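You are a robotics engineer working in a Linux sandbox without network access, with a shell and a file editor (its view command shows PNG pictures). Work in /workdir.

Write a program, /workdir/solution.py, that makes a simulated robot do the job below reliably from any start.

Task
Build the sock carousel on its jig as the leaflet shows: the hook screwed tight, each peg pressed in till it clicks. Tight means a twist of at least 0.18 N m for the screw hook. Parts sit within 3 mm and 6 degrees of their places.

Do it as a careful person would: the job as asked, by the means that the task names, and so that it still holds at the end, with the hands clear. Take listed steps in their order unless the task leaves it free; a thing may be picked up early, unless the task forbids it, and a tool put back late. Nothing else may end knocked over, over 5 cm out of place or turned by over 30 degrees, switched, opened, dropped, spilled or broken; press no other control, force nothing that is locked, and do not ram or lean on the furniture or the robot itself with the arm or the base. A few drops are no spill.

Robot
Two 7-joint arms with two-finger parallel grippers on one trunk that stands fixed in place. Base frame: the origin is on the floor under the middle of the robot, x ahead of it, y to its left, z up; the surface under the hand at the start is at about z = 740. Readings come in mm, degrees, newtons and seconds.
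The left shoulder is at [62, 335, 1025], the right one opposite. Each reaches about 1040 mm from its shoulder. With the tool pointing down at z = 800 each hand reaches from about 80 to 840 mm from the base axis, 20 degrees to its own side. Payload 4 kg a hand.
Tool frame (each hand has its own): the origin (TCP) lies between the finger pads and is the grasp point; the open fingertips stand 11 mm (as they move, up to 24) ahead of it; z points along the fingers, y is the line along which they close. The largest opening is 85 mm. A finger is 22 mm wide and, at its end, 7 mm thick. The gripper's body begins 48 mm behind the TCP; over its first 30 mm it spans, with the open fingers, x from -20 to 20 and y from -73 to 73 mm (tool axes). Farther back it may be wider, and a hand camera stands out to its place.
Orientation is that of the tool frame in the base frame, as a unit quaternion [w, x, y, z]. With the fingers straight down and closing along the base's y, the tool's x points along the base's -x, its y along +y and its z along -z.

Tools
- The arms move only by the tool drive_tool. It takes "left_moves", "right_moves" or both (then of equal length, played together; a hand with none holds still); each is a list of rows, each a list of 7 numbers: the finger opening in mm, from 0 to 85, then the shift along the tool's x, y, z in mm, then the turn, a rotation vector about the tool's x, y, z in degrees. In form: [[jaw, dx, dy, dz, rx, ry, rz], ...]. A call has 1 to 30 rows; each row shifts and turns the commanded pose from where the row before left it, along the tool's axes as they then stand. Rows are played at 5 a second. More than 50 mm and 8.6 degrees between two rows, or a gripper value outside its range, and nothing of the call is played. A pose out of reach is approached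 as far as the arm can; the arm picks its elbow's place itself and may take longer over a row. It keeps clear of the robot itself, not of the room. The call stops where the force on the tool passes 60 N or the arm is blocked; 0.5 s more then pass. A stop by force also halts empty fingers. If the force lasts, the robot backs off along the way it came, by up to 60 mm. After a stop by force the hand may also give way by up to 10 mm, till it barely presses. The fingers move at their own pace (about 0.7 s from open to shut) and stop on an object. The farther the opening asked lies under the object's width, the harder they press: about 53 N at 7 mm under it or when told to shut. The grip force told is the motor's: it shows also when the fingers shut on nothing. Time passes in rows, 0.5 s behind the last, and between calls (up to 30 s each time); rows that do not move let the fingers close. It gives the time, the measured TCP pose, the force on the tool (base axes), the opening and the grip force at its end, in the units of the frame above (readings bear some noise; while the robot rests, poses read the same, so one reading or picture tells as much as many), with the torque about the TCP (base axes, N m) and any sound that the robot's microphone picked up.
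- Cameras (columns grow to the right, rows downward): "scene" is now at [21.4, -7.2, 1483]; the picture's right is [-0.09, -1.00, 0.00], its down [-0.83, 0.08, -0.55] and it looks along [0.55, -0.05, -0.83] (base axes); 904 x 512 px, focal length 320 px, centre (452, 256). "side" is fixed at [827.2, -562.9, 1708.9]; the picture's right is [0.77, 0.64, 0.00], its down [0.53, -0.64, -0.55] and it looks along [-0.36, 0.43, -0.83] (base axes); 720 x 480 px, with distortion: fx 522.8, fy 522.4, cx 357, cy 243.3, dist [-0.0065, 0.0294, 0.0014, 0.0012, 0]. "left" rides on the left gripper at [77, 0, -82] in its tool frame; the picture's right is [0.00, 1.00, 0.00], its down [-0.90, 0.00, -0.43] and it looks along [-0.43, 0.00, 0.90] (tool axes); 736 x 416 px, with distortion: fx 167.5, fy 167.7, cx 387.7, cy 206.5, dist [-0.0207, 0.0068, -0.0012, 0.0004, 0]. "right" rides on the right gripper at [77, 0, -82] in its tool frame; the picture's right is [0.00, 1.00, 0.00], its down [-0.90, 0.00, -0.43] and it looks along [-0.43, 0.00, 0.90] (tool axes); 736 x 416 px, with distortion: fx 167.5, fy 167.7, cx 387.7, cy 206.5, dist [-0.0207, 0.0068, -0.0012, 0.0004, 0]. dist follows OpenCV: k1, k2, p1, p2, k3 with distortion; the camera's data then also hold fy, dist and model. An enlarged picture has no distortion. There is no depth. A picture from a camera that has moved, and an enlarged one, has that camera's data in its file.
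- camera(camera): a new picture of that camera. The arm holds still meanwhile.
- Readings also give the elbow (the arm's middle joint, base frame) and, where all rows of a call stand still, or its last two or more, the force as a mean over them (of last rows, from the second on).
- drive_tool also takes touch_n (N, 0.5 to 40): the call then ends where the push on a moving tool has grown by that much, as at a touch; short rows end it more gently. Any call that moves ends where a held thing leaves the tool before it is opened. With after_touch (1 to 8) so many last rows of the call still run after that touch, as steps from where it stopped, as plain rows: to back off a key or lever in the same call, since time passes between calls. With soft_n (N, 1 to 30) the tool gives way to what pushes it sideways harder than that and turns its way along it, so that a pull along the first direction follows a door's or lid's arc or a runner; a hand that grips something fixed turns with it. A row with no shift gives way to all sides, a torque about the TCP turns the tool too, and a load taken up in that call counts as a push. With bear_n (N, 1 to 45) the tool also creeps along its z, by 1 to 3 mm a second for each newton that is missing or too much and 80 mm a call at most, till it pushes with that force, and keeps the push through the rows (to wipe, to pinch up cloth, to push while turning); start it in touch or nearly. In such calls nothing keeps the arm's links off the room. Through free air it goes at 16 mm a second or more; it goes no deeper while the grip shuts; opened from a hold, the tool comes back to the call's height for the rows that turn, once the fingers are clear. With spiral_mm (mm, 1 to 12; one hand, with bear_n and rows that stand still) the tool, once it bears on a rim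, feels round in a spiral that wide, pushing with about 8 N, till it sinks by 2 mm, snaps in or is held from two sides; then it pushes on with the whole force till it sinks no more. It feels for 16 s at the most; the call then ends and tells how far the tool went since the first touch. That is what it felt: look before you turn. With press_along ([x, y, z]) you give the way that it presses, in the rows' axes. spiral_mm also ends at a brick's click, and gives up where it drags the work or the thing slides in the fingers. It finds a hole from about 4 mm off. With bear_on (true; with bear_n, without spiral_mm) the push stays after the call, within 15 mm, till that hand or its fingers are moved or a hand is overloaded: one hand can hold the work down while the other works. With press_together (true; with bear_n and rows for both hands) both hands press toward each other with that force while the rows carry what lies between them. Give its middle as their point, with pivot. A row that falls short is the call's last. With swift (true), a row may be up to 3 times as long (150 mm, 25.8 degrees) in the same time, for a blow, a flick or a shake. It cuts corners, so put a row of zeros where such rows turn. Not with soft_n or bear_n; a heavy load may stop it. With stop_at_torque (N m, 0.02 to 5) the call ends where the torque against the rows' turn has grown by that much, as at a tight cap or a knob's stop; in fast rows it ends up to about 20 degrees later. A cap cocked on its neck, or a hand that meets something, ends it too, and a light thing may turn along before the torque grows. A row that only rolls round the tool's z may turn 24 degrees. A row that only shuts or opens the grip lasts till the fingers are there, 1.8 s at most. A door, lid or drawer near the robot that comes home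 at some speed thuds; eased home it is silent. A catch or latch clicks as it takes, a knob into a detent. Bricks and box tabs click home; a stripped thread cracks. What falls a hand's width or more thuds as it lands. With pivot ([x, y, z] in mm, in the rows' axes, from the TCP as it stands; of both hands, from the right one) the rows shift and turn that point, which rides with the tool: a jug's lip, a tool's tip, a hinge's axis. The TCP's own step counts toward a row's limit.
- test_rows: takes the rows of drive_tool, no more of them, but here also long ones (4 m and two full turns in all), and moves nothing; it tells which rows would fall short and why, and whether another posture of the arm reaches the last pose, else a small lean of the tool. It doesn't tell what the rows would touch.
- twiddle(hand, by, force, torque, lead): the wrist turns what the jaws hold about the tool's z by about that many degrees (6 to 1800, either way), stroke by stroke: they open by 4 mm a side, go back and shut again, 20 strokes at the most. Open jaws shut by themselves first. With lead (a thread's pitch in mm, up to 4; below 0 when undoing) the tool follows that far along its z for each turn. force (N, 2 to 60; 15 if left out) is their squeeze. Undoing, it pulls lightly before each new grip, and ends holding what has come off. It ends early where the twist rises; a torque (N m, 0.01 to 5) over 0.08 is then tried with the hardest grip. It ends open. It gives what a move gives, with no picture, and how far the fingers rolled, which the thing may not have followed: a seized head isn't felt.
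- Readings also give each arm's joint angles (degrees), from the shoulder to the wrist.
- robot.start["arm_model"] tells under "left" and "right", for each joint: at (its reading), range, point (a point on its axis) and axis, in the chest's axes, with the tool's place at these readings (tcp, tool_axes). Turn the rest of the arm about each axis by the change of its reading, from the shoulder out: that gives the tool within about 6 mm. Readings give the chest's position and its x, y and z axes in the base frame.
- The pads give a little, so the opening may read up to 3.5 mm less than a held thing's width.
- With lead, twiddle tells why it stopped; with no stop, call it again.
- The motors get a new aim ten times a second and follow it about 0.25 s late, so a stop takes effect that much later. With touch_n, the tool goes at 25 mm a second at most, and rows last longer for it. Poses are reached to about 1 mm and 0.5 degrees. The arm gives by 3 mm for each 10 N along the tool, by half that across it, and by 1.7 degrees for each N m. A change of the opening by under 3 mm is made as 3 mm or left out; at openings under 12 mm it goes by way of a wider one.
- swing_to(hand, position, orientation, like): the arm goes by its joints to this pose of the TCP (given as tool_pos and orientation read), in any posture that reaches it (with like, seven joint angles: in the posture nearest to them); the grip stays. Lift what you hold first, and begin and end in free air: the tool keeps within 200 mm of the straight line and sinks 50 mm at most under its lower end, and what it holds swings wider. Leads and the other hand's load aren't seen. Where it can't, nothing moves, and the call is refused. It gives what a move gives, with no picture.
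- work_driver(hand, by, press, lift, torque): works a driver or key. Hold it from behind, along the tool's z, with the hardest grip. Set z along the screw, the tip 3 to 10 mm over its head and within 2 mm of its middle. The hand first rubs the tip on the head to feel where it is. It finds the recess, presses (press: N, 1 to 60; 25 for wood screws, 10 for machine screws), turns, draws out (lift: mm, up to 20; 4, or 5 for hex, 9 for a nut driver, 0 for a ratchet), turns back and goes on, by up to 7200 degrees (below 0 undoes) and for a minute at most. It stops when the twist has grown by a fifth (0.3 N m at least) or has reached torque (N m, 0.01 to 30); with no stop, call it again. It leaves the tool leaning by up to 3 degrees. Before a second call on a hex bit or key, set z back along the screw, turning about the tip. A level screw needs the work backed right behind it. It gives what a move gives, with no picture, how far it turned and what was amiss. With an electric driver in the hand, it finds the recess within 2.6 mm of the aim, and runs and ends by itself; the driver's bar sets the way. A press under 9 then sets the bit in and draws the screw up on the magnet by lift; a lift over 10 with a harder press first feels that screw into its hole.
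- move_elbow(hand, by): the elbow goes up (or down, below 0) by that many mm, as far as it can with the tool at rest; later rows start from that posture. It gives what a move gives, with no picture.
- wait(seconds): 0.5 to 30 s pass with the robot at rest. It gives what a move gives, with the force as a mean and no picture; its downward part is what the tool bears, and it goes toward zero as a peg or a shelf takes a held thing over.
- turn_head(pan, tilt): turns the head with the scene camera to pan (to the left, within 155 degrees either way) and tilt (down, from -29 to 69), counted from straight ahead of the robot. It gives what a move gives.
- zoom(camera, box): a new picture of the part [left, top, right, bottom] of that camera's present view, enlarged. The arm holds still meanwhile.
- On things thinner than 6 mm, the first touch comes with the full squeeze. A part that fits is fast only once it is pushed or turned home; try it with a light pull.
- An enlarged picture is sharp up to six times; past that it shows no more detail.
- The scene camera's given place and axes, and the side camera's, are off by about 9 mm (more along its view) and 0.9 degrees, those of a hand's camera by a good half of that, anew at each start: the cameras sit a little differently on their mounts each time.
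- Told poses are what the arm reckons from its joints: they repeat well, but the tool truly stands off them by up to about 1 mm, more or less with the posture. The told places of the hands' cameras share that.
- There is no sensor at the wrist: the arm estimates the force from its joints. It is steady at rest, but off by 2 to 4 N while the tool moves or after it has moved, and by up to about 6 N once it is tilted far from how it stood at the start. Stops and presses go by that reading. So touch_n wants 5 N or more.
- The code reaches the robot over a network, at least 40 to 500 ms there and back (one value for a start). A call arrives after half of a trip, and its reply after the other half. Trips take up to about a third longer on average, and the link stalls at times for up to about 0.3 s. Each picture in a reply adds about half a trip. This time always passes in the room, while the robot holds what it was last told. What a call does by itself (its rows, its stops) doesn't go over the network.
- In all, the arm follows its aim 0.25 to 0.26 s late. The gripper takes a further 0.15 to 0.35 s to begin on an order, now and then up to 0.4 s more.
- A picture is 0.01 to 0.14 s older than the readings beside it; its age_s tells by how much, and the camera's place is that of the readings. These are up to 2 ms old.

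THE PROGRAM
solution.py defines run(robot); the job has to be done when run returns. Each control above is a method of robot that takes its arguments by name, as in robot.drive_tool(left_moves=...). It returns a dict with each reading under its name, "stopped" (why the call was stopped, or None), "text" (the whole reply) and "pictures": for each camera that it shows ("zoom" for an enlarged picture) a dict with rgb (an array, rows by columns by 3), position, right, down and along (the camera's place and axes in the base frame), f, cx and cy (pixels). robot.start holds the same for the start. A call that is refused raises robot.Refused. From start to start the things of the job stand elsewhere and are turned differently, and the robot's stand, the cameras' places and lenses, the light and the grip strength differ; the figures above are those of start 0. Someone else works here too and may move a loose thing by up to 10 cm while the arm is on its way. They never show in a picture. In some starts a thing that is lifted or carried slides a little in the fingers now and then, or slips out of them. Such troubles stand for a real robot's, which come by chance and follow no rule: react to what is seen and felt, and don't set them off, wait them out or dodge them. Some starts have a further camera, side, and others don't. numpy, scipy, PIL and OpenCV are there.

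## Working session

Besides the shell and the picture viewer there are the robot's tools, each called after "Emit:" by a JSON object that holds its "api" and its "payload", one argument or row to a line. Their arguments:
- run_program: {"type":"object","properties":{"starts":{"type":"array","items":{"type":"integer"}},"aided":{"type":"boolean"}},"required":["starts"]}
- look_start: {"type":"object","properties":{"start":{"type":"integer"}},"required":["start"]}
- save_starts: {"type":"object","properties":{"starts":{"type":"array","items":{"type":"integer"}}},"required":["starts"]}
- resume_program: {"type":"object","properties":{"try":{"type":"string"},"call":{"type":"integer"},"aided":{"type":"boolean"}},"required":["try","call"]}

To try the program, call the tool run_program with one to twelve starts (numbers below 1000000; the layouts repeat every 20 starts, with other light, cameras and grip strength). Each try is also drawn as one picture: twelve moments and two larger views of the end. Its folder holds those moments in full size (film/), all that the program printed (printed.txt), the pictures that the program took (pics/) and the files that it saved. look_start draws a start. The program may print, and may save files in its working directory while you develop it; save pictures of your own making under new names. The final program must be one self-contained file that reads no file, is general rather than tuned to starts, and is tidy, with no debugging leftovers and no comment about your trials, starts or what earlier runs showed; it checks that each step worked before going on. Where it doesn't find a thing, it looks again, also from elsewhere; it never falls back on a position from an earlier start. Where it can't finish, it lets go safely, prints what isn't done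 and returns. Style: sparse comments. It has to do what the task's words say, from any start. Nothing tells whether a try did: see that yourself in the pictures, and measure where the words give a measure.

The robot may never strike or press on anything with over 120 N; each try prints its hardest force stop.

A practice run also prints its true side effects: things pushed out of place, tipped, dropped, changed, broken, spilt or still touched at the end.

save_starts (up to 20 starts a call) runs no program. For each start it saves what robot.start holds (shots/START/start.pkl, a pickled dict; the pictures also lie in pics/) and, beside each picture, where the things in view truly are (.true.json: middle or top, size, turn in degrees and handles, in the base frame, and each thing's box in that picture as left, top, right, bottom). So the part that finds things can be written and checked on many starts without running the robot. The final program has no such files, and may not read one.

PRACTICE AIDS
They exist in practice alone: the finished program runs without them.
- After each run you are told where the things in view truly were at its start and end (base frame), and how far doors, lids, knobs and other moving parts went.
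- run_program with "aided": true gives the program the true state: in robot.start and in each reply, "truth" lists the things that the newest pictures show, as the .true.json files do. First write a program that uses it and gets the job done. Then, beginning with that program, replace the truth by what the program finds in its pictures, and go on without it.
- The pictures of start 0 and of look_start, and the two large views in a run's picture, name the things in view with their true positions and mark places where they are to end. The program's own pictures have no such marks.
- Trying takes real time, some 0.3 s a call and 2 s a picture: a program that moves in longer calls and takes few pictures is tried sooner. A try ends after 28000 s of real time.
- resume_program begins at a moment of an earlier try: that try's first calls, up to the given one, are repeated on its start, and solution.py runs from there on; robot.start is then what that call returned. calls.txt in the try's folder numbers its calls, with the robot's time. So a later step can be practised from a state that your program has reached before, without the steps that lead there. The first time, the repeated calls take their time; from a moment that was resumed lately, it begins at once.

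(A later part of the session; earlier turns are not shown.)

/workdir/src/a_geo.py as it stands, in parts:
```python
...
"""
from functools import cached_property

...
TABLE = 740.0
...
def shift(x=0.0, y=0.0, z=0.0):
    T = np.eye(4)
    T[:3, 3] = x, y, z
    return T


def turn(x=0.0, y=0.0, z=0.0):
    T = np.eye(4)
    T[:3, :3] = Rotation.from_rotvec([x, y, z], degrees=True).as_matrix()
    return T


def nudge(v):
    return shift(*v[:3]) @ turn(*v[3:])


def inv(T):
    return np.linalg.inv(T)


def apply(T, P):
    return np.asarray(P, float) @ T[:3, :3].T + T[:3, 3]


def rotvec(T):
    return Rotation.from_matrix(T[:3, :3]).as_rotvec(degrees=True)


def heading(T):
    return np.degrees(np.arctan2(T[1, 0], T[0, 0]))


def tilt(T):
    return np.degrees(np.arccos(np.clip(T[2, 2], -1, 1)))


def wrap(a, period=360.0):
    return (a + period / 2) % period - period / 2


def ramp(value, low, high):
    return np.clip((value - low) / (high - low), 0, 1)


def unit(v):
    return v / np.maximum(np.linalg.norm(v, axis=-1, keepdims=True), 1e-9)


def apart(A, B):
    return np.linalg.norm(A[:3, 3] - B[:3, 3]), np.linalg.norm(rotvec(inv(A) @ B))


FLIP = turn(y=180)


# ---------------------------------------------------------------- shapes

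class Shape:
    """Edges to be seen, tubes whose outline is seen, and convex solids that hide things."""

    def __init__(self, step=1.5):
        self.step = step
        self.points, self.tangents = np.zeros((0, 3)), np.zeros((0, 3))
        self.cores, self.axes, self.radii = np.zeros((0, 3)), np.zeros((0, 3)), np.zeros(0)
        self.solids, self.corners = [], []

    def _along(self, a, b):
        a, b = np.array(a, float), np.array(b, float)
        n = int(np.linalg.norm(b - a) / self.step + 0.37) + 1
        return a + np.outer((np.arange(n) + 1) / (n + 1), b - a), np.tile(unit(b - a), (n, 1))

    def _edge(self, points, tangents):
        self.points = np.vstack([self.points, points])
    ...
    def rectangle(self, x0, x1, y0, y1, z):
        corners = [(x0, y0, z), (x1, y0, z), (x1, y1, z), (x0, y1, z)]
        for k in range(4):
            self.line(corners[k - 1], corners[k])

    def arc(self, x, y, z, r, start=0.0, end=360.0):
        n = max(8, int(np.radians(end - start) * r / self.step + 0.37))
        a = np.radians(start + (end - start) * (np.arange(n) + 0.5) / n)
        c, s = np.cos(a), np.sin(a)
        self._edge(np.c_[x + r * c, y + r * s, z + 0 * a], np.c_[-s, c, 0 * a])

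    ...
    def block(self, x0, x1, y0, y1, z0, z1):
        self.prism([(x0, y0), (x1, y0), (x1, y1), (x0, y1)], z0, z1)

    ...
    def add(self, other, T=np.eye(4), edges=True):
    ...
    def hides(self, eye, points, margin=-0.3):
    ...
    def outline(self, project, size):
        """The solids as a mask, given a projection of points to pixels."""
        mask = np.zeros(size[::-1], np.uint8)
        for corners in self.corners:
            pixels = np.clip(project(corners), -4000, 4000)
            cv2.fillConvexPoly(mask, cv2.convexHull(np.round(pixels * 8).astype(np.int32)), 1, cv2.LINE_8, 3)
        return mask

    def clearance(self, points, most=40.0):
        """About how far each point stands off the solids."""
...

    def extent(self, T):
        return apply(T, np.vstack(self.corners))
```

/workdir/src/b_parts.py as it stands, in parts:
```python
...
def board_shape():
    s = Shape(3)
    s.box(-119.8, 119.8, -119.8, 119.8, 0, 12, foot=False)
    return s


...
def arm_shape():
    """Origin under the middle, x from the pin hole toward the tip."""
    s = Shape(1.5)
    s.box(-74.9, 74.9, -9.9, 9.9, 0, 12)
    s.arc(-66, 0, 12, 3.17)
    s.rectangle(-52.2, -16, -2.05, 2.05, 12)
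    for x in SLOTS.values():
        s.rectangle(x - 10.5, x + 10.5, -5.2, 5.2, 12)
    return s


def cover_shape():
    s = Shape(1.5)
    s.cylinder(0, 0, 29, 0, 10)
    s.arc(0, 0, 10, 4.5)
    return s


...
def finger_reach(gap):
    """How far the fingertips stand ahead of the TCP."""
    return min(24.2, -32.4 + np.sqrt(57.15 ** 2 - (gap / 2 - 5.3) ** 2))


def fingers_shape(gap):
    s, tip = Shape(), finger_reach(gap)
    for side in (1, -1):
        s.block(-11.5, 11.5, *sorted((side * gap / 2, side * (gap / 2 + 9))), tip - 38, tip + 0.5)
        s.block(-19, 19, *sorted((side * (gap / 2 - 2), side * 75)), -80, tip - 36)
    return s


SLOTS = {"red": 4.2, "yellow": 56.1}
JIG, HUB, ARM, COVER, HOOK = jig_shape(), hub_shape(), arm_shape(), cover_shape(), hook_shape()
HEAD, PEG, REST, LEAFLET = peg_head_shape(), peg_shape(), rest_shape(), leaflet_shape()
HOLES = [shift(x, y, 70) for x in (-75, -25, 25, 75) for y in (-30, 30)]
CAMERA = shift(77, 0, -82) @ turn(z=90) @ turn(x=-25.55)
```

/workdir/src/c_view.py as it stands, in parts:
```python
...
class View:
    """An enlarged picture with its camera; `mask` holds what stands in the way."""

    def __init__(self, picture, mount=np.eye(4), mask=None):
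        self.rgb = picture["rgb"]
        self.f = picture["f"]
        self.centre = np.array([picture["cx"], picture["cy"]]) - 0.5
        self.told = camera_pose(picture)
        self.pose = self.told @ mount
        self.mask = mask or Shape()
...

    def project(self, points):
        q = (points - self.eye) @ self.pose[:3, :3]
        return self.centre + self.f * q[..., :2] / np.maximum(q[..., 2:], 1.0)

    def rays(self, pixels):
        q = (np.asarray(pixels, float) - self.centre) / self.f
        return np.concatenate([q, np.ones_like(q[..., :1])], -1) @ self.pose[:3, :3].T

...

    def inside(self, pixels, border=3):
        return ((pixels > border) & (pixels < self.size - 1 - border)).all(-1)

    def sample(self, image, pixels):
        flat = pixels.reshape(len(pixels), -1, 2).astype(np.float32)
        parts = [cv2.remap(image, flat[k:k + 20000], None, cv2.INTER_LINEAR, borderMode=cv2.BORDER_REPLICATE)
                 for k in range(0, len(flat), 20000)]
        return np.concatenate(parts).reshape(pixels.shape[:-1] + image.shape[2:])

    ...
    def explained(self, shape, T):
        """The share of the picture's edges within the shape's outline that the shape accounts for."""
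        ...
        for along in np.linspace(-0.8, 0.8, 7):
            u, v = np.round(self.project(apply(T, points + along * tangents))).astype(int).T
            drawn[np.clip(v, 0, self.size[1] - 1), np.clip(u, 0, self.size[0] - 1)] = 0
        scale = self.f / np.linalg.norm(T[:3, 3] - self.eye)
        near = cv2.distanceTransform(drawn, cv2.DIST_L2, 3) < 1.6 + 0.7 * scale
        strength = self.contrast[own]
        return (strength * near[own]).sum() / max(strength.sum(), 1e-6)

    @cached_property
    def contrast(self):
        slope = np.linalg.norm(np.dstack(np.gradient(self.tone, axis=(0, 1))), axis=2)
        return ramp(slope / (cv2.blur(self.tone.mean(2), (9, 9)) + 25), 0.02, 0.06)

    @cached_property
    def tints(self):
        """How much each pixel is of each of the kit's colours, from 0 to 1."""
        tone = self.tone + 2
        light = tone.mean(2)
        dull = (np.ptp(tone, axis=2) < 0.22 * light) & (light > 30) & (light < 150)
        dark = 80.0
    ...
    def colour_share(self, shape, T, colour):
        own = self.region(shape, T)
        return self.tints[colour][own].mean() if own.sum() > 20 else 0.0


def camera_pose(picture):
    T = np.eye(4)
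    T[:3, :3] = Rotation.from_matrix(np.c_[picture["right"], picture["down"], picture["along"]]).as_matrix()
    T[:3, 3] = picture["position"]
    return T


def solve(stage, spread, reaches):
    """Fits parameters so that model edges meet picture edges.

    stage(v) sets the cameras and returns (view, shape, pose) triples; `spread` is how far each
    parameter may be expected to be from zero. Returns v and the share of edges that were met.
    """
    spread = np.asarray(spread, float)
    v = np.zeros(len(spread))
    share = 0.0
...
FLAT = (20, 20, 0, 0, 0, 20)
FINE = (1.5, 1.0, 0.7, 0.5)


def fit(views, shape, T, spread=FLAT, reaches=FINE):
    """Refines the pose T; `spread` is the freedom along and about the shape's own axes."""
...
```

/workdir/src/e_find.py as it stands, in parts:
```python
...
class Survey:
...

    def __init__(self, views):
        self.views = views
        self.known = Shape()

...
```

```bash
cd /workdir && cut -c1-220 runs/019_start0/printed.txt | grep -v truth | head -40; sed -n '100,112p' runs/016_start0/calls.txt | cut -c1-250
```

```text
peg [ 469.71 -179.43  809.08] rv[  0.     0.   -86.81] 0.9256756756756757
 t576.2 right [413.8 150.4 935.5] F[0.0, -0.1, 0.4] T[0.08, 0.22, -0.02] gap 14.0 gf 53.1 j7 -112.3 stop None {}
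p0b inhand [ 0.   -0.05 -1.79] rv[ 0.29 -2.76 -1.  ] 0.81
arm [-0.66  0.11  0.  ] rv[-0.   -0.    0.75] 0.9367469879518072
   servo 2 [-0.13 -0.16 -0.53]
miss [-0.17  0.56 -0.07]
 t590.0 right [411.4 151.5 862.9] F[1.6, 0.4, 0.9] T[0.0, 0.24, 0.23] gap 14.0 gf 52.5 j7 -115.2 stop None {}
 t608.4 left [411.8 151.3 881.4] F[-0.2, 0.8, -1.9] T[-0.13, 0.03, 0.08] gap 0.0 gf 42.2 j7 -166.2 stop None {}
 t597.1 right [613.7 -51.  880.1] F[0.9, 0.1, 1.5] T[0.18, 0.28, 0.03] gap 0.0 gf 42.3 j7 -85.7 stop None {}
 t611.5 left [412.1 151.3 873. ] F[1.1, -0.2, 10.3] T[0.25, 0.47, 0.17] gap 0.0 gf 43.2 j7 -163.1 stop None {}
 t611.5 right [614.2 -50.2 872.8] F[-0.6, -0.3, 10.7] T[-0.01, 0.34, 0.08] gap 0.0 gf 42.8 j7 -85.8 stop None {}
[-1.69 -0.33 -0.58] [0.89 0.86 0.12]
    [1.09 1.16 0.02] [-0.6, -0.3, 14.5] [1.2, -0.3, 10.2] {}
    [ 1.39  1.36 -0.08] [-1.9, -1.0, 18.7] [1.4, -0.3, 10.0] {}
    [ 1.59  1.46 -0.08] [-3.2, -2.0, 23.0] [1.5, -0.4, 9.8] {}
    [ 1.79  1.46 -0.18] [-4.5, -1.6, 27.1] [1.6, -0.4, 9.6] {}
    [ 1.89  1.66 -0.38] [-6.3, -3.5, 31.3] [1.8, -0.4, 9.4] {}
    [ 1.49  1.06 -1.18] [-7.6, -4.0, 34.3] [1.9, -0.6, 9.2] {'heard': 'snap'}
4.2, 54.1, -29.6, 59.4, 24.8, 71.5, -85.7]
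right_elbow: [390.0, -253.1, 1274.0]
right joints allow a turn about the tool's z of: [120.0, -280.0]
chest position: [-0.9, -0.0, 1024.5]
chest axes: [[1.0, 0.0, 0.0011], [0.0, 1.0, 0.0001], [-0.0011, -0.0001, 1.0]]
head pan, tilt: [-5.3, 56.4]
heard: snap
    [ 1.59  1.06 -1.28] [-9.1, -5.2, 38.4] [1.9, -1.1, 9.5] {}
    [ 1.59  1.06 -1.28] [-10.4, -6.0, 42.9] [2.1, -1.0, 9.3] {}
    [ 1.69  1.06 -1.38] [-11.7, -6.8, 47.0] [2.3, -1.1, 9.2] {}
    [ 1.69  0.96 -1.38] [-13.2, -7.6, 51.2] [2.4, -1.1, 9.0] {}
    [-1.79 -0.23 -1.58] [-0.1, 0.6, 15.6] [-0.1, 0.6, 15.6] {'heard': 'snap'}
angles: [14.5, 54.1, -29.0, 59.0, 24.2, 71.9, -85.5]
right_elbow: [390.0, -251.2, 1273.9]
left joints allow a turn about the tool's z of: [360.0, -80.0]
chest position: [-0.5, 0.1, 1024.9]
chest axes: [[1.0, 0.0, 0.0005], [0.0, 1.0, 0.0], [-0.0005, 0.0, 1.0]]
head pan, tilt: [-5.3, 56.4]
heard: snap
    [-1.69 -0.23 -1.68] [-1.5, 1.4, 21.9] [-1.5, 1.4, 21.9] {}
    [-1.59 -0.23 -1.68] [-3.0, 2.4, 28.4] [-3.0, 2.4, 28.4] {}
    [-1.49 -0.23 -1.78] [-4.6, 3.2, 34.8] [-4.6, 3.2, 34.8] {}
100 224.0 s zoom
101 224.5 s zoom
102 229.0 s drive_tool
103 231.2 s drive_tool
104 235.5 s drive_tool
105 239.9 s drive_tool
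106 240.2 s zoom
107 241.9 s drive_tool
108 244.3 s drive_tool
109 244.5 s camera
110 245.0 s camera
111 246.3 s drive_tool
112 247.4 s drive_tool
```

```bash
cd /workdir && git init -q . 2>/dev/null; mv src/c_view.py src/d_view.py; mv src/d_hand.py src/e_hand.py; mv src/e_find.py src/f_find.py
python - <<'EOF'
p='src/a_geo.py'; s=open(p).read()
s=s.replace('''FLIP = turn(y=180)
''','''FLIP = turn(y=180)


def downward(x, y, z, yaw=0.0):
    """A tool pose with the fingers down and the camera looking toward `yaw`."""
    return shift(x, y, z) @ turn(z=yaw) @ FLIP


def between(A, B, extra=0.0):
    """Tool poses from A to B, one row apart, turning `extra` degrees more than the shortest way."""
    ends = []
    for T in (A, B):
        lean = unit(np.cross([0, 0, -1], T[:3, 2])) * tilt(T @ FLIP)
        ends.append(np.r_[T[:3, 3], lean, heading(turn(*-lean) @ T @ FLIP)])
    way = ends[1] - ends[0]
    way[6] = wrap(way[6]) + extra
    n = int(max(np.linalg.norm(way[:3]) / 42, np.linalg.norm(way[3:]) / 7.8) + 0.99)
    steps = [ends[0] + way * k / n for k in range(1, n + 1)]
    return [nudge(v[:6]) @ turn(z=v[6]) @ FLIP for v in steps]
''')
s=s.replace('from functools import cached_property','from functools import cache, cached_property')
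s=s.replace('''    def extent(self, T):
        return apply(T, np.vstack(self.corners))
''','''    @cached_property
    def cloud(self):
        return np.vstack([*self.corners, self.points[::8]])
''')
open(p,'w').write(s)

p='src/b_parts.py'; s=open(p).read()
a=s.index('def fingers_shape'); b=s.index('SLOTS = ')
s=s[:a]+'''def gripper_boxes(gap):
    """The two pads first, then the knuckles, the body, the camera and the wrist."""
    tip, y = finger_reach(gap), gap / 2
    finger = [(-11, 11, y, y + 9, tip - 37, tip), (-19, 19, y - 2, y + 22, tip - 58, tip - 37),
              (-19, 19, 0, y / 2 + 47, -62, tip - 58)]
    boxes = [(x0, x1, *sorted((side * y0, side * y1)), z0, z1)
             for x0, x1, y0, y1, z0, z1 in finger for side in (1, -1)]
    return boxes + [(-20, 20, -76, 76, -95, -54), (64, 100, -15, 15, -118, -80), (-55, 38, -38, 38, -125, -82),
                    (-45, 80, -46, 46, -168, -125), (-45, 45, -45, 45, -310, -168)]


@cache
def gripper_shape(gap, camera=True):
    s = Shape()
    for box in gripper_boxes(gap)[:None if camera else 7]:
        s.block(*box)
    return s


@cache
def gripper_cloud(gap):
    """Points on the gripper, and the room that each needs."""
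    points, needs = [], []
    for k, box in enumerate(gripper_boxes(gap)):
        low, high = np.reshape(box, (3, 2)).T
        step = 7 if k < 2 else 13 if k < 8 else 24
        grid = np.stack(np.meshgrid(*[np.linspace(a, b, int((b - a) / step) + 2) for a, b in zip(low, high)]), -1)
        points.append(grid[((grid == low) | (grid == high)).any(-1)])
        needs.append(np.full(len(points[-1]), 1.5 if k < 2 else 4.0 if k < 6 else 8.0))
    return np.vstack(points), np.concatenate(needs)


'''+s[b:]
s=s.replace('''    s.arc(-66, 0, 12, 3.17)
    s.rectangle(-52.2, -16, -2.05, 2.05, 12)
    for x in SLOTS.values():
        s.rectangle(x - 10.5, x + 10.5, -5.2, 5.2, 12)
''','''    s.rectangle(-52.2, -16, -2.05, 2.05, 12)
    for z in (0, 12):
        s.arc(-66, 0, z, 3.17)
        for x in SLOTS.values():
            s.rectangle(x - 10.5, x + 10.5, -5.2, 5.2, z)
''')
s=s.replace('''    s.arc(0, 0, 10, 4.5)
''','''    s.arc(0, 0, 0, 4.5)
    s.arc(0, 0, 10, 4.5)
''')
open(p,'w').write(s)
EOF
cat > src/c_kinds.py <<'EOF'
# ---------------------------------------------------------------- kinds of parts and their seats

class Lie:
    """A way for a part to lie on a level top.

    `height` is that of its upper side, `yaws` are the turns that give different outlines, and
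    `twins` the further turns that only its marks tell apart.
    """

    def __init__(self, shape, pose, height, yaws=range(0, 360, 10), twins=(0,)):
        self.shape, self.pose = Shape().add(shape, pose), pose
        self.height, self.yaws, self.twins = height, yaws, twins


class Grip:
    def __init__(self, pose, width, cost=0.0):
        self.pose, self.width, self.cost = pose, width, cost


def pinches(tips, width, yaws=(0, 180), leans=(0, 9, -9, 17, -17, 25, -25), cost=0.0, lie=np.eye(4)):
    """Grips from above with the fingertips at `tips`, leaning about the line along which they close."""
    return [Grip(inv(lie) @ shift(*tips) @ shift(z=11 * abs(np.sin(np.radians(lean)))) @ turn(z=yaw) @ turn(y=lean)
                 @ downward(0, 0, finger_reach(width)), width, cost) for yaw in yaws for lean in leans]


class Kind:
    """`turns` are the turns at which it fits its seat, and `entry` is how high over the seat it enters."""

    def __init__(self, name, shape, colour, lies, grips, turns, entry):
        self.name, self.shape, self.colour = name, shape, colour
        self.lies, self.grips, self.turns, self.entry = lies, grips, turns, entry


def hub_kind():
    lies = [Lie(HUB, np.eye(4), 16, (0,), (0, 22, 45, 67))]
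    grips = pinches((0, 0, 3), 58, range(45, 360, 90))
    grips += pinches((0, 0, 3), 58, [a for a in range(0, 360, 15) if a % 90 != 45], cost=0.5)
    return Kind("hub", HUB, "white", lies, grips, range(0, 360, 90), 8)


def arm_kind():
    lies = [Lie(ARM, np.eye(4), 12, range(0, 180, 4), (0, 180))]
    grips = [grip for x, cost in ((-8, 0), (7, 0.3), (-26, 0.6)) for grip in pinches((x, 0, 2.5), 20, cost=cost)]
    return Kind("arm", ARM, "teal", lies, grips, (0,), 12)


def cover_kind():
    lies = [Lie(COVER, np.eye(4), 10, (0,))]
    return Kind("cover", COVER, "white", lies, pinches((0, 0, 2), 58, range(0, 360, 20)), range(0, 360, 40), 24)


def hook_kind():
    lies = [Lie(HOOK, shift(-35, 0, 14.4) @ turn(y=96) @ turn(z=roll), 12) for roll in (73, -73)]
    grips = pinches((0, 0, 41), 7, leans=(0,))
    for lie in lies:
        grips += pinches((-26, 0, 3.5), 28, lie=lie.pose)
    return Kind("hook", HOOK, "teal", lies, grips, range(0, 360, 20), 14)


def peg_kind(colour):
    return Kind(colour + " peg", PEG, colour, [], pinches((0, 0, 3), 14), (0, 180), 61)


KINDS = {"hub": hub_kind(), "arm": arm_kind(), "cover": cover_kind(), "hook": hook_kind(),
         "red": peg_kind("red"), "yellow": peg_kind("yellow")}


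class Part:
    """A part that isn't built in; `lie` is None where it doesn't lie on a level top."""

    def __init__(self, kind, pose, lie=None):
        self.kind, self.pose, self.lie = kind, pose, lie


class Seat:
    """A place in the carousel, in the jig's frame, and the seat whose part carries it."""

    def __init__(self, kind, place, base=None):
        self.kind, self.place, self.base = KINDS[kind], place, base
        self.filled = self.done = False


def carousel():
    hub = Seat("hub", shift(z=69.8))
    arms = [Seat("arm", turn(z=90 * k) @ shift(86.1, 0, 82.4), hub) for k in range(4)]
    cover = Seat("cover", shift(z=94.6), hub)
    pegs = [Seat(colour, arm.place @ shift(x, 0, 12), arm) for colour, x in SLOTS.items() for arm in arms]
    return [hub, *arms, cover, Seat("hook", shift(z=104.6), cover), *pegs]


EOF
cat > src/e_hand.py <<'EOF'
# ---------------------------------------------------------------- the hands

WRIST, UPPER_ARM, FOREARM = 310.0, 421.0, 314.0
NEAR, FAR = 275.0, 722.0


class Mishap(Exception):
    """A step went wrong; a new look and another attempt may mend it."""


class Hand:
    def __init__(self, robot, side):
        self.robot, self.side = robot, side
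        self.sign = 1 if side == "left" else -1
        self.shoulder = np.array([62.0, 335.0 * self.sign, 1025.0])
        self.lens = robot.start["pictures"][side]
        self.reply = robot.start
        self.aim = self.pose
        self.jaw = 85.0
        self.mount = np.eye(4)      # how the camera truly sits
        self.bias = np.eye(4)       # from the pose that the camera gives to the one that is read
        self.jig = None             # the jig as this hand sees it
        self.part = self.hold = None
        self.clicked = False

    def read(self, name):
        return self.reply[f"{self.side}_{name}"]

    @property
    def pose(self):
        w, x, y, z = self.read("orientation")
        T = shift(*self.read("tool_pos"))
        T[:3, :3] = Rotation.from_quat([x, y, z, w]).as_matrix()
        return T

    @property
    def gap(self):
        return round(self.read("finger_gap"))

    @property
    def force(self):
        return np.array(self.read("force"))

    def posture(self, T):
        """The wrist's distance from the shoulder, its bend and its roll, with the elbow up."""
        y, z = T[:3, 1], T[:3, 2]
        way = T[:3, 3] - WRIST * z - self.shoulder
        reach, (c, s) = np.linalg.norm(way), way[:2] / np.hypot(*way[:2])
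        pitch = np.arcsin(way[2] / reach) - np.arccos(np.clip(
            (reach ** 2 + FOREARM ** 2 - UPPER_ARM ** 2) / (2 * reach * FOREARM), -1, 1))
        bend = np.arccos(np.clip(z @ [c * np.cos(pitch), s * np.cos(pitch), np.sin(pitch)], -1, 1))
        ahead = np.array([c, s, -0.6])
        return reach, np.degrees(bend), np.degrees(np.arctan2(-ahead @ y, ahead @ T[:3, 0]))

    def strain(self, T):
        reach, bend, roll = self.posture(T)
        if not (NEAR < reach < FAR and bend < 112 and abs(roll) < 168):
            return np.inf
        return (3 * ramp(reach, 650, FAR) ** 2 + 2 * ramp(-reach, -350, -NEAR) + ramp(bend, 95, 112)
                + ramp(abs(roll), 110, 168))

    def within_reach(self, T):
        way = T[:3, 3] - WRIST * T[:3, 2] - self.shoulder
        reach = np.linalg.norm(way)
        if reach > FAR:
            return shift(*way[:2] * (np.sqrt(FAR ** 2 - way[2] ** 2) / np.hypot(*way[:2]) - 1)) @ T
        return shift(*way * max(NEAR / reach - 1, 0)) @ T

    def rows(self, poses, step=48.0, spin=8.4):
        """Rows through the poses and the aim after each; rounding is carried into the next row."""
        rows, aims, last = [], [self.aim], self.aim
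        for goal in poses:
            way, swing = goal[:3, 3] - last[:3, 3], rotvec(inv(last) @ goal)
            n = int(max(1, np.ceil(np.linalg.norm(way) / step), np.ceil(np.linalg.norm(swing) / spin)))
            for part in np.arange(1, n + 1) / n:
                move = inv(aims[-1]) @ shift(*way * part) @ last @ turn(*swing * part)
                row = np.r_[move[:3, 3].round(1), rotvec(move).round(2)]
                rows.append([self.jaw, *row.tolist()])
                aims.append(aims[-1] @ nudge(row))
            last = goal
        return rows, aims

    def can(self, poses):
        rows, _ = self.rows(poses[::-(len(poses) // 28 + 1)][::-1], 1000, 170)
        return "would fall short" not in self.robot.test_rows(**{f"{self.side}_moves": rows})["text"]

    def drive(self, rows, **options):
        self.reply = self.robot.drive_tool(**{f"{self.side}_moves": rows}, **options)
        self.clicked |= "snap" in str(self.reply.get("heard"))
        return self.reply

    def go(self, *poses, step=48.0, spin=8.4, **options):
        """Moves through the poses; False where it was stopped or fell short."""
        rows, aims = self.rows(poses, step, spin)
        for part in np.array_split(np.arange(len(rows)), -(-len(rows) // 30)):
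            reply = self.drive([rows[k] for k in part], **options)
            first, self.aim = aims[part[0]], aims[part[-1] + 1]
            if reply["stopped"] or "out of reach" in reply["text"]:
                if "row's line" in str(reply["stopped"]) and len(poses) == 1:
                    way = unit(self.aim[:3, 3] - first[:3, 3])
                    self.aim = shift(*way * (way @ (self.pose - self.aim)[:3, 3])) @ self.aim
                else:
                    self.aim = self.pose
                self.check_hold()
                return False
        return True

    def rise(self, height, step=15.0):
        return self.go(shift(z=height) @ self.aim, step=step)

    def settle(self, T):
        """Comes to the pose more closely than a single move does."""
        self.go(T @ inv(self.pose) @ self.aim, step=4)
        for gain in (0.5, 1, 1, 1):
            miss = (T - self.pose)[:2, 3]
            if np.hypot(*miss) < 0.35:
                break
            aim = shift(*gain * miss) @ self.aim
            self.go(shift(0, 3, 4) @ aim, shift(z=2) @ aim, aim, step=1.7)

    def pause(self):
        self.drive([[self.jaw, 0, 0, 0, 0, 0, 0]] * 2)

    def grip(self, jaw):
        self.jaw = float(jaw)
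        self.drive([[self.jaw, 0, 0, 0, 0, 0, 0]])

    def take(self, part, hold):
        """Shuts the fingers on the part."""
        self.grip(0)
        self.part, self.hold = part, hold
        self.check_hold()

    def check_hold(self):
        if self.part and self.gap < self.hold.width - 4:
            name, self.part = self.part.kind.name, None
            raise Mishap(f"the {name} isn't in the {self.side} hand")

    def release(self, jaw):
        self.part = None
        self.grip(jaw)

    def look(self, points, border=8.0):
        """An enlarged picture that takes in the points, with a border in mm."""
        size = np.array(self.lens["rgb"].shape[1::-1])
        q = apply(inv(self.pose @ CAMERA @ self.mount), points)
        scale = self.lens["f"] / np.maximum(q[:, 2:], 20)
        pixels = scale * q[:, :2] + [self.lens["cx"], self.lens["cy"]]
        low, high = (pixels - scale * border).min(0), (pixels + scale * border).max(0)
        return self.zoom((low + high) / 2, ((high - low) / size).max())

    def zoom(self, middle, share):
        size = np.array(self.lens["rgb"].shape[1::-1])
        half = size / 2 * np.clip(share, 1 / 6, 0.9)
        middle = np.clip(middle, half, size - half)
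        box = np.round(np.r_[middle - half, middle + half]).astype(int).tolist()
        view = View(self.robot.zoom(camera=self.side, box=box)["pictures"]["zoom"], self)
        view.mask.add(gripper_shape(self.gap, False), view.tool)
        self.bias = inv(view.tool) @ self.pose
        return view


EOF
python - <<'EOF'
p='/workdir/src/d_view.py'; s=open(p).read()
a=s.index('    def __init__'); b=s.index('    def project')
s=s[:a]+'''    def __init__(self, picture, hand):
        self.rgb, self.f, self.hand = picture["rgb"], picture["f"], hand
        self.centre = np.array([picture["cx"], picture["cy"]]) - 0.5
        self.size = np.array(self.rgb.shape[1::-1])
        self.tone = cv2.GaussianBlur(self.rgb.astype(np.float32), (0, 0), 0.9)
        self.told = shift(*picture["position"])
        axes = np.c_[picture["right"], picture["down"], picture["along"]]
        self.told[:3, :3] = Rotation.from_matrix(axes).as_matrix()
        self.tool = self.told @ inv(CAMERA)
        self.mask = Shape()

    @property
    def pose(self):
        return self.told @ self.hand.mount

    @property
    def eye(self):
        return self.pose[:3, 3]

'''+s[b:]
a=s.index('    def rays'); b=s.index('    def inside')
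s=s[:a]+s[b:]
a=s.index('def camera_pose'); b=s.index('def solve')
s=s[:a]+s[b:]
s=s.replace('An enlarged picture with its camera;','An enlarged picture from a hand\'s camera;')
s=s.replace('''FINE = (1.5, 1.0, 0.7, 0.5)
''','''COARSE = (8, 6, 4, 3, 2, 2)
FINE = (4, 3, 2, 1.5, 1, 0.7, 0.5)
''')
s=s.rstrip('\n')+'''


def match(views, shape, T, spread=FLAT, reaches=FINE):
    """A fit with a score that also counts the picture's edges which the shape leaves unexplained."""
    T, share = fit(views, shape, T, spread, reaches)
    return share * np.mean([view.explained(shape, T) for view in views]), T


def best_lie(views, lies, ground, reaches):
    """The score, the lie and the ground pose that suit the pictures best near `ground`."""
    tried = [(*match(views, lie.shape, ground @ turn(z=twin), FLAT, reaches), lie)
             for lie in lies for twin in lie.twins]
    score, ground, lie = max(tried, key=lambda entry: entry[0])
    return score, lie, ground


'''
open(p,'w').write(s)
EOF
cat > src/f_find.py <<'EOF'
# ---------------------------------------------------------------- finding things

CELL = 2.5
GROUND = np.stack(np.meshgrid(np.arange(80, 980, CELL), np.arange(-720, 720, CELL)), -1)


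def footprint(shape, T, half):
    return shape.outline(lambda points: apply(T, points)[:, :2] / CELL + half, (2 * half + 1,) * 2)


def grown(mask, mm):
    return cv2.dilate(mask, cv2.getStructuringElement(cv2.MORPH_ELLIPSE, (2 * int(mm / CELL) + 1,) * 2))


class Survey:
    """Pictures of the table from above, merged into ground plans."""

    def __init__(self, views):
        self.views = views
        self.known = Shape()

    def plan(self, colour, height):
        points = np.dstack([GROUND, np.full(GROUND.shape[:2], TABLE + height)])
        total, weight = np.zeros(GROUND.shape[:2], np.float32), 1e-6
        for view in self.views:
            pixels = view.project(points)
            free = 1 - Shape().add(view.mask).add(self.known).outline(view.project, view.size)
            steep = unit(view.eye - points)[..., 2] ** 12
            w = view.sample(cv2.erode(free, None).astype(np.float32), pixels) * view.inside(pixels) * steep
            total += w * view.sample(view.tints[colour].astype(np.float32), pixels)
            weight = weight + w
        return (total / weight).astype(np.float32)

    def search(self, colour, height, shape, yaws, count=1, rim=None):
        """The best places on the table for the shape, with their scores."""
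        plan = self.plan(colour, height)
        half = int((np.linalg.norm(shape.cloud[:, :2], axis=1).max() + 30) / CELL)
        best, turned = np.full(plan.shape, -1.0), np.zeros(plan.shape)
        for yaw in yaws:
            own = footprint(shape, turn(z=yaw), half)
            band = footprint(rim, turn(z=yaw), half) if rim else grown(own, 13) - grown(own, 3)
            score = cv2.filter2D(plan, -1, own / own.sum() - band / band.sum(), borderType=cv2.BORDER_CONSTANT)
            turned[score > best] = yaw
            best = np.maximum(best, score)
        found = []
        for _ in range(count):
            cell = np.unravel_index(best.argmax(), best.shape)
            T = shift(*GROUND[cell], TABLE) @ turn(z=turned[cell])
            found.append((best[cell], T))
            taken = shape.outline(lambda p: (apply(T, p)[:, :2] - GROUND[0, 0]) / CELL, best.shape[::-1])
            best[(grown(taken, 15) > 0) | (np.linalg.norm(GROUND - GROUND[cell], axis=2) < 20)] = -1
        return found

    def showing(self, shape, T, count=1):
        """The pictures that show the shape at T best."""
        points = apply(T, shape.cloud)

        def worth(view):
            seen = view.inside(view.project(points)) & ~view.mask.hides(view.eye, points)
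            seen &= ~self.known.hides(view.eye, points, -3)
            return seen.mean() ** 2 * view.f / np.linalg.norm(view.eye - T[:3, 3]) ** 2
        return sorted(self.views, key=worth, reverse=True)[:count]

    def refine(self, shape, T, spread=FLAT, count=1):
        return fit(self.showing(shape, T, count), shape, T, spread, COARSE)

    def jig(self):
        (score, T), = self.search("wood", 12, board_shape(), range(-45, 45, 3))
        T, share = self.refine(JIG, T @ turn(z=45), (20, 20, 5, 0, 0, 10))
        return T if score > 0.4 and share > 0.3 else None

    def rest(self):
        (score, T), = self.search("wood", 70, REST, range(0, 180, 4))
        return self.refine(REST, T)[0] if score > 0.4 else None

    def leaflet(self):
        foot, front = Shape(), Shape()
        foot.block(2, 22, -210, 210, 0, 1)
        front.block(-22, -2, -210, 210, 0, 1)
        (score, T), = self.search("white", 0, foot, range(-50, 51, 2), rim=front)
        return self.refine(LEAFLET, T, count=3)[0] if score > 0.25 else None

    def pegs(self, rest):
        """The pegs that stand in the rest."""
        found = []
        for hole in HOLES:
            view, = self.showing(HEAD, rest @ hole)
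            share, colour = max((view.colour_share(HEAD, rest @ hole, colour), colour) for colour in SLOTS)
            if share > 0.4:
                found.append(Part(KINDS[colour], rest @ hole))
        return found

    def lying(self, wanted):
        """Parts that lie on the table, as many of each kind as `wanted` lists at the most."""
        guesses = []
        for kind in dict.fromkeys(wanted):
            for lie in kind.lies:
                for score, ground in self.search(kind.colour, lie.height, lie.shape, lie.yaws, 6):
                    if score > 0.42:
                        edges, _, ground = best_lie(self.showing(lie.shape, ground), [lie], ground, COARSE)
                        guesses.append((score + edges, Part(kind, ground @ lie.pose, lie)))
        found, wanted = [], list(wanted)
        for score, part in sorted(guesses, key=lambda guess: -guess[0]):
            if score > 0.7 and part.kind in wanted and not any(overlap(part, other) for other in found):
                wanted.remove(part.kind)
                found.append(part)
        return found


def overlap(a, b):
    points = apply(inv(b.pose) @ a.pose, a.kind.shape.cloud)
    return np.mean(b.kind.shape.clearance(points) < 5) > 0.3


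EOF
```

```text
(no output)
```

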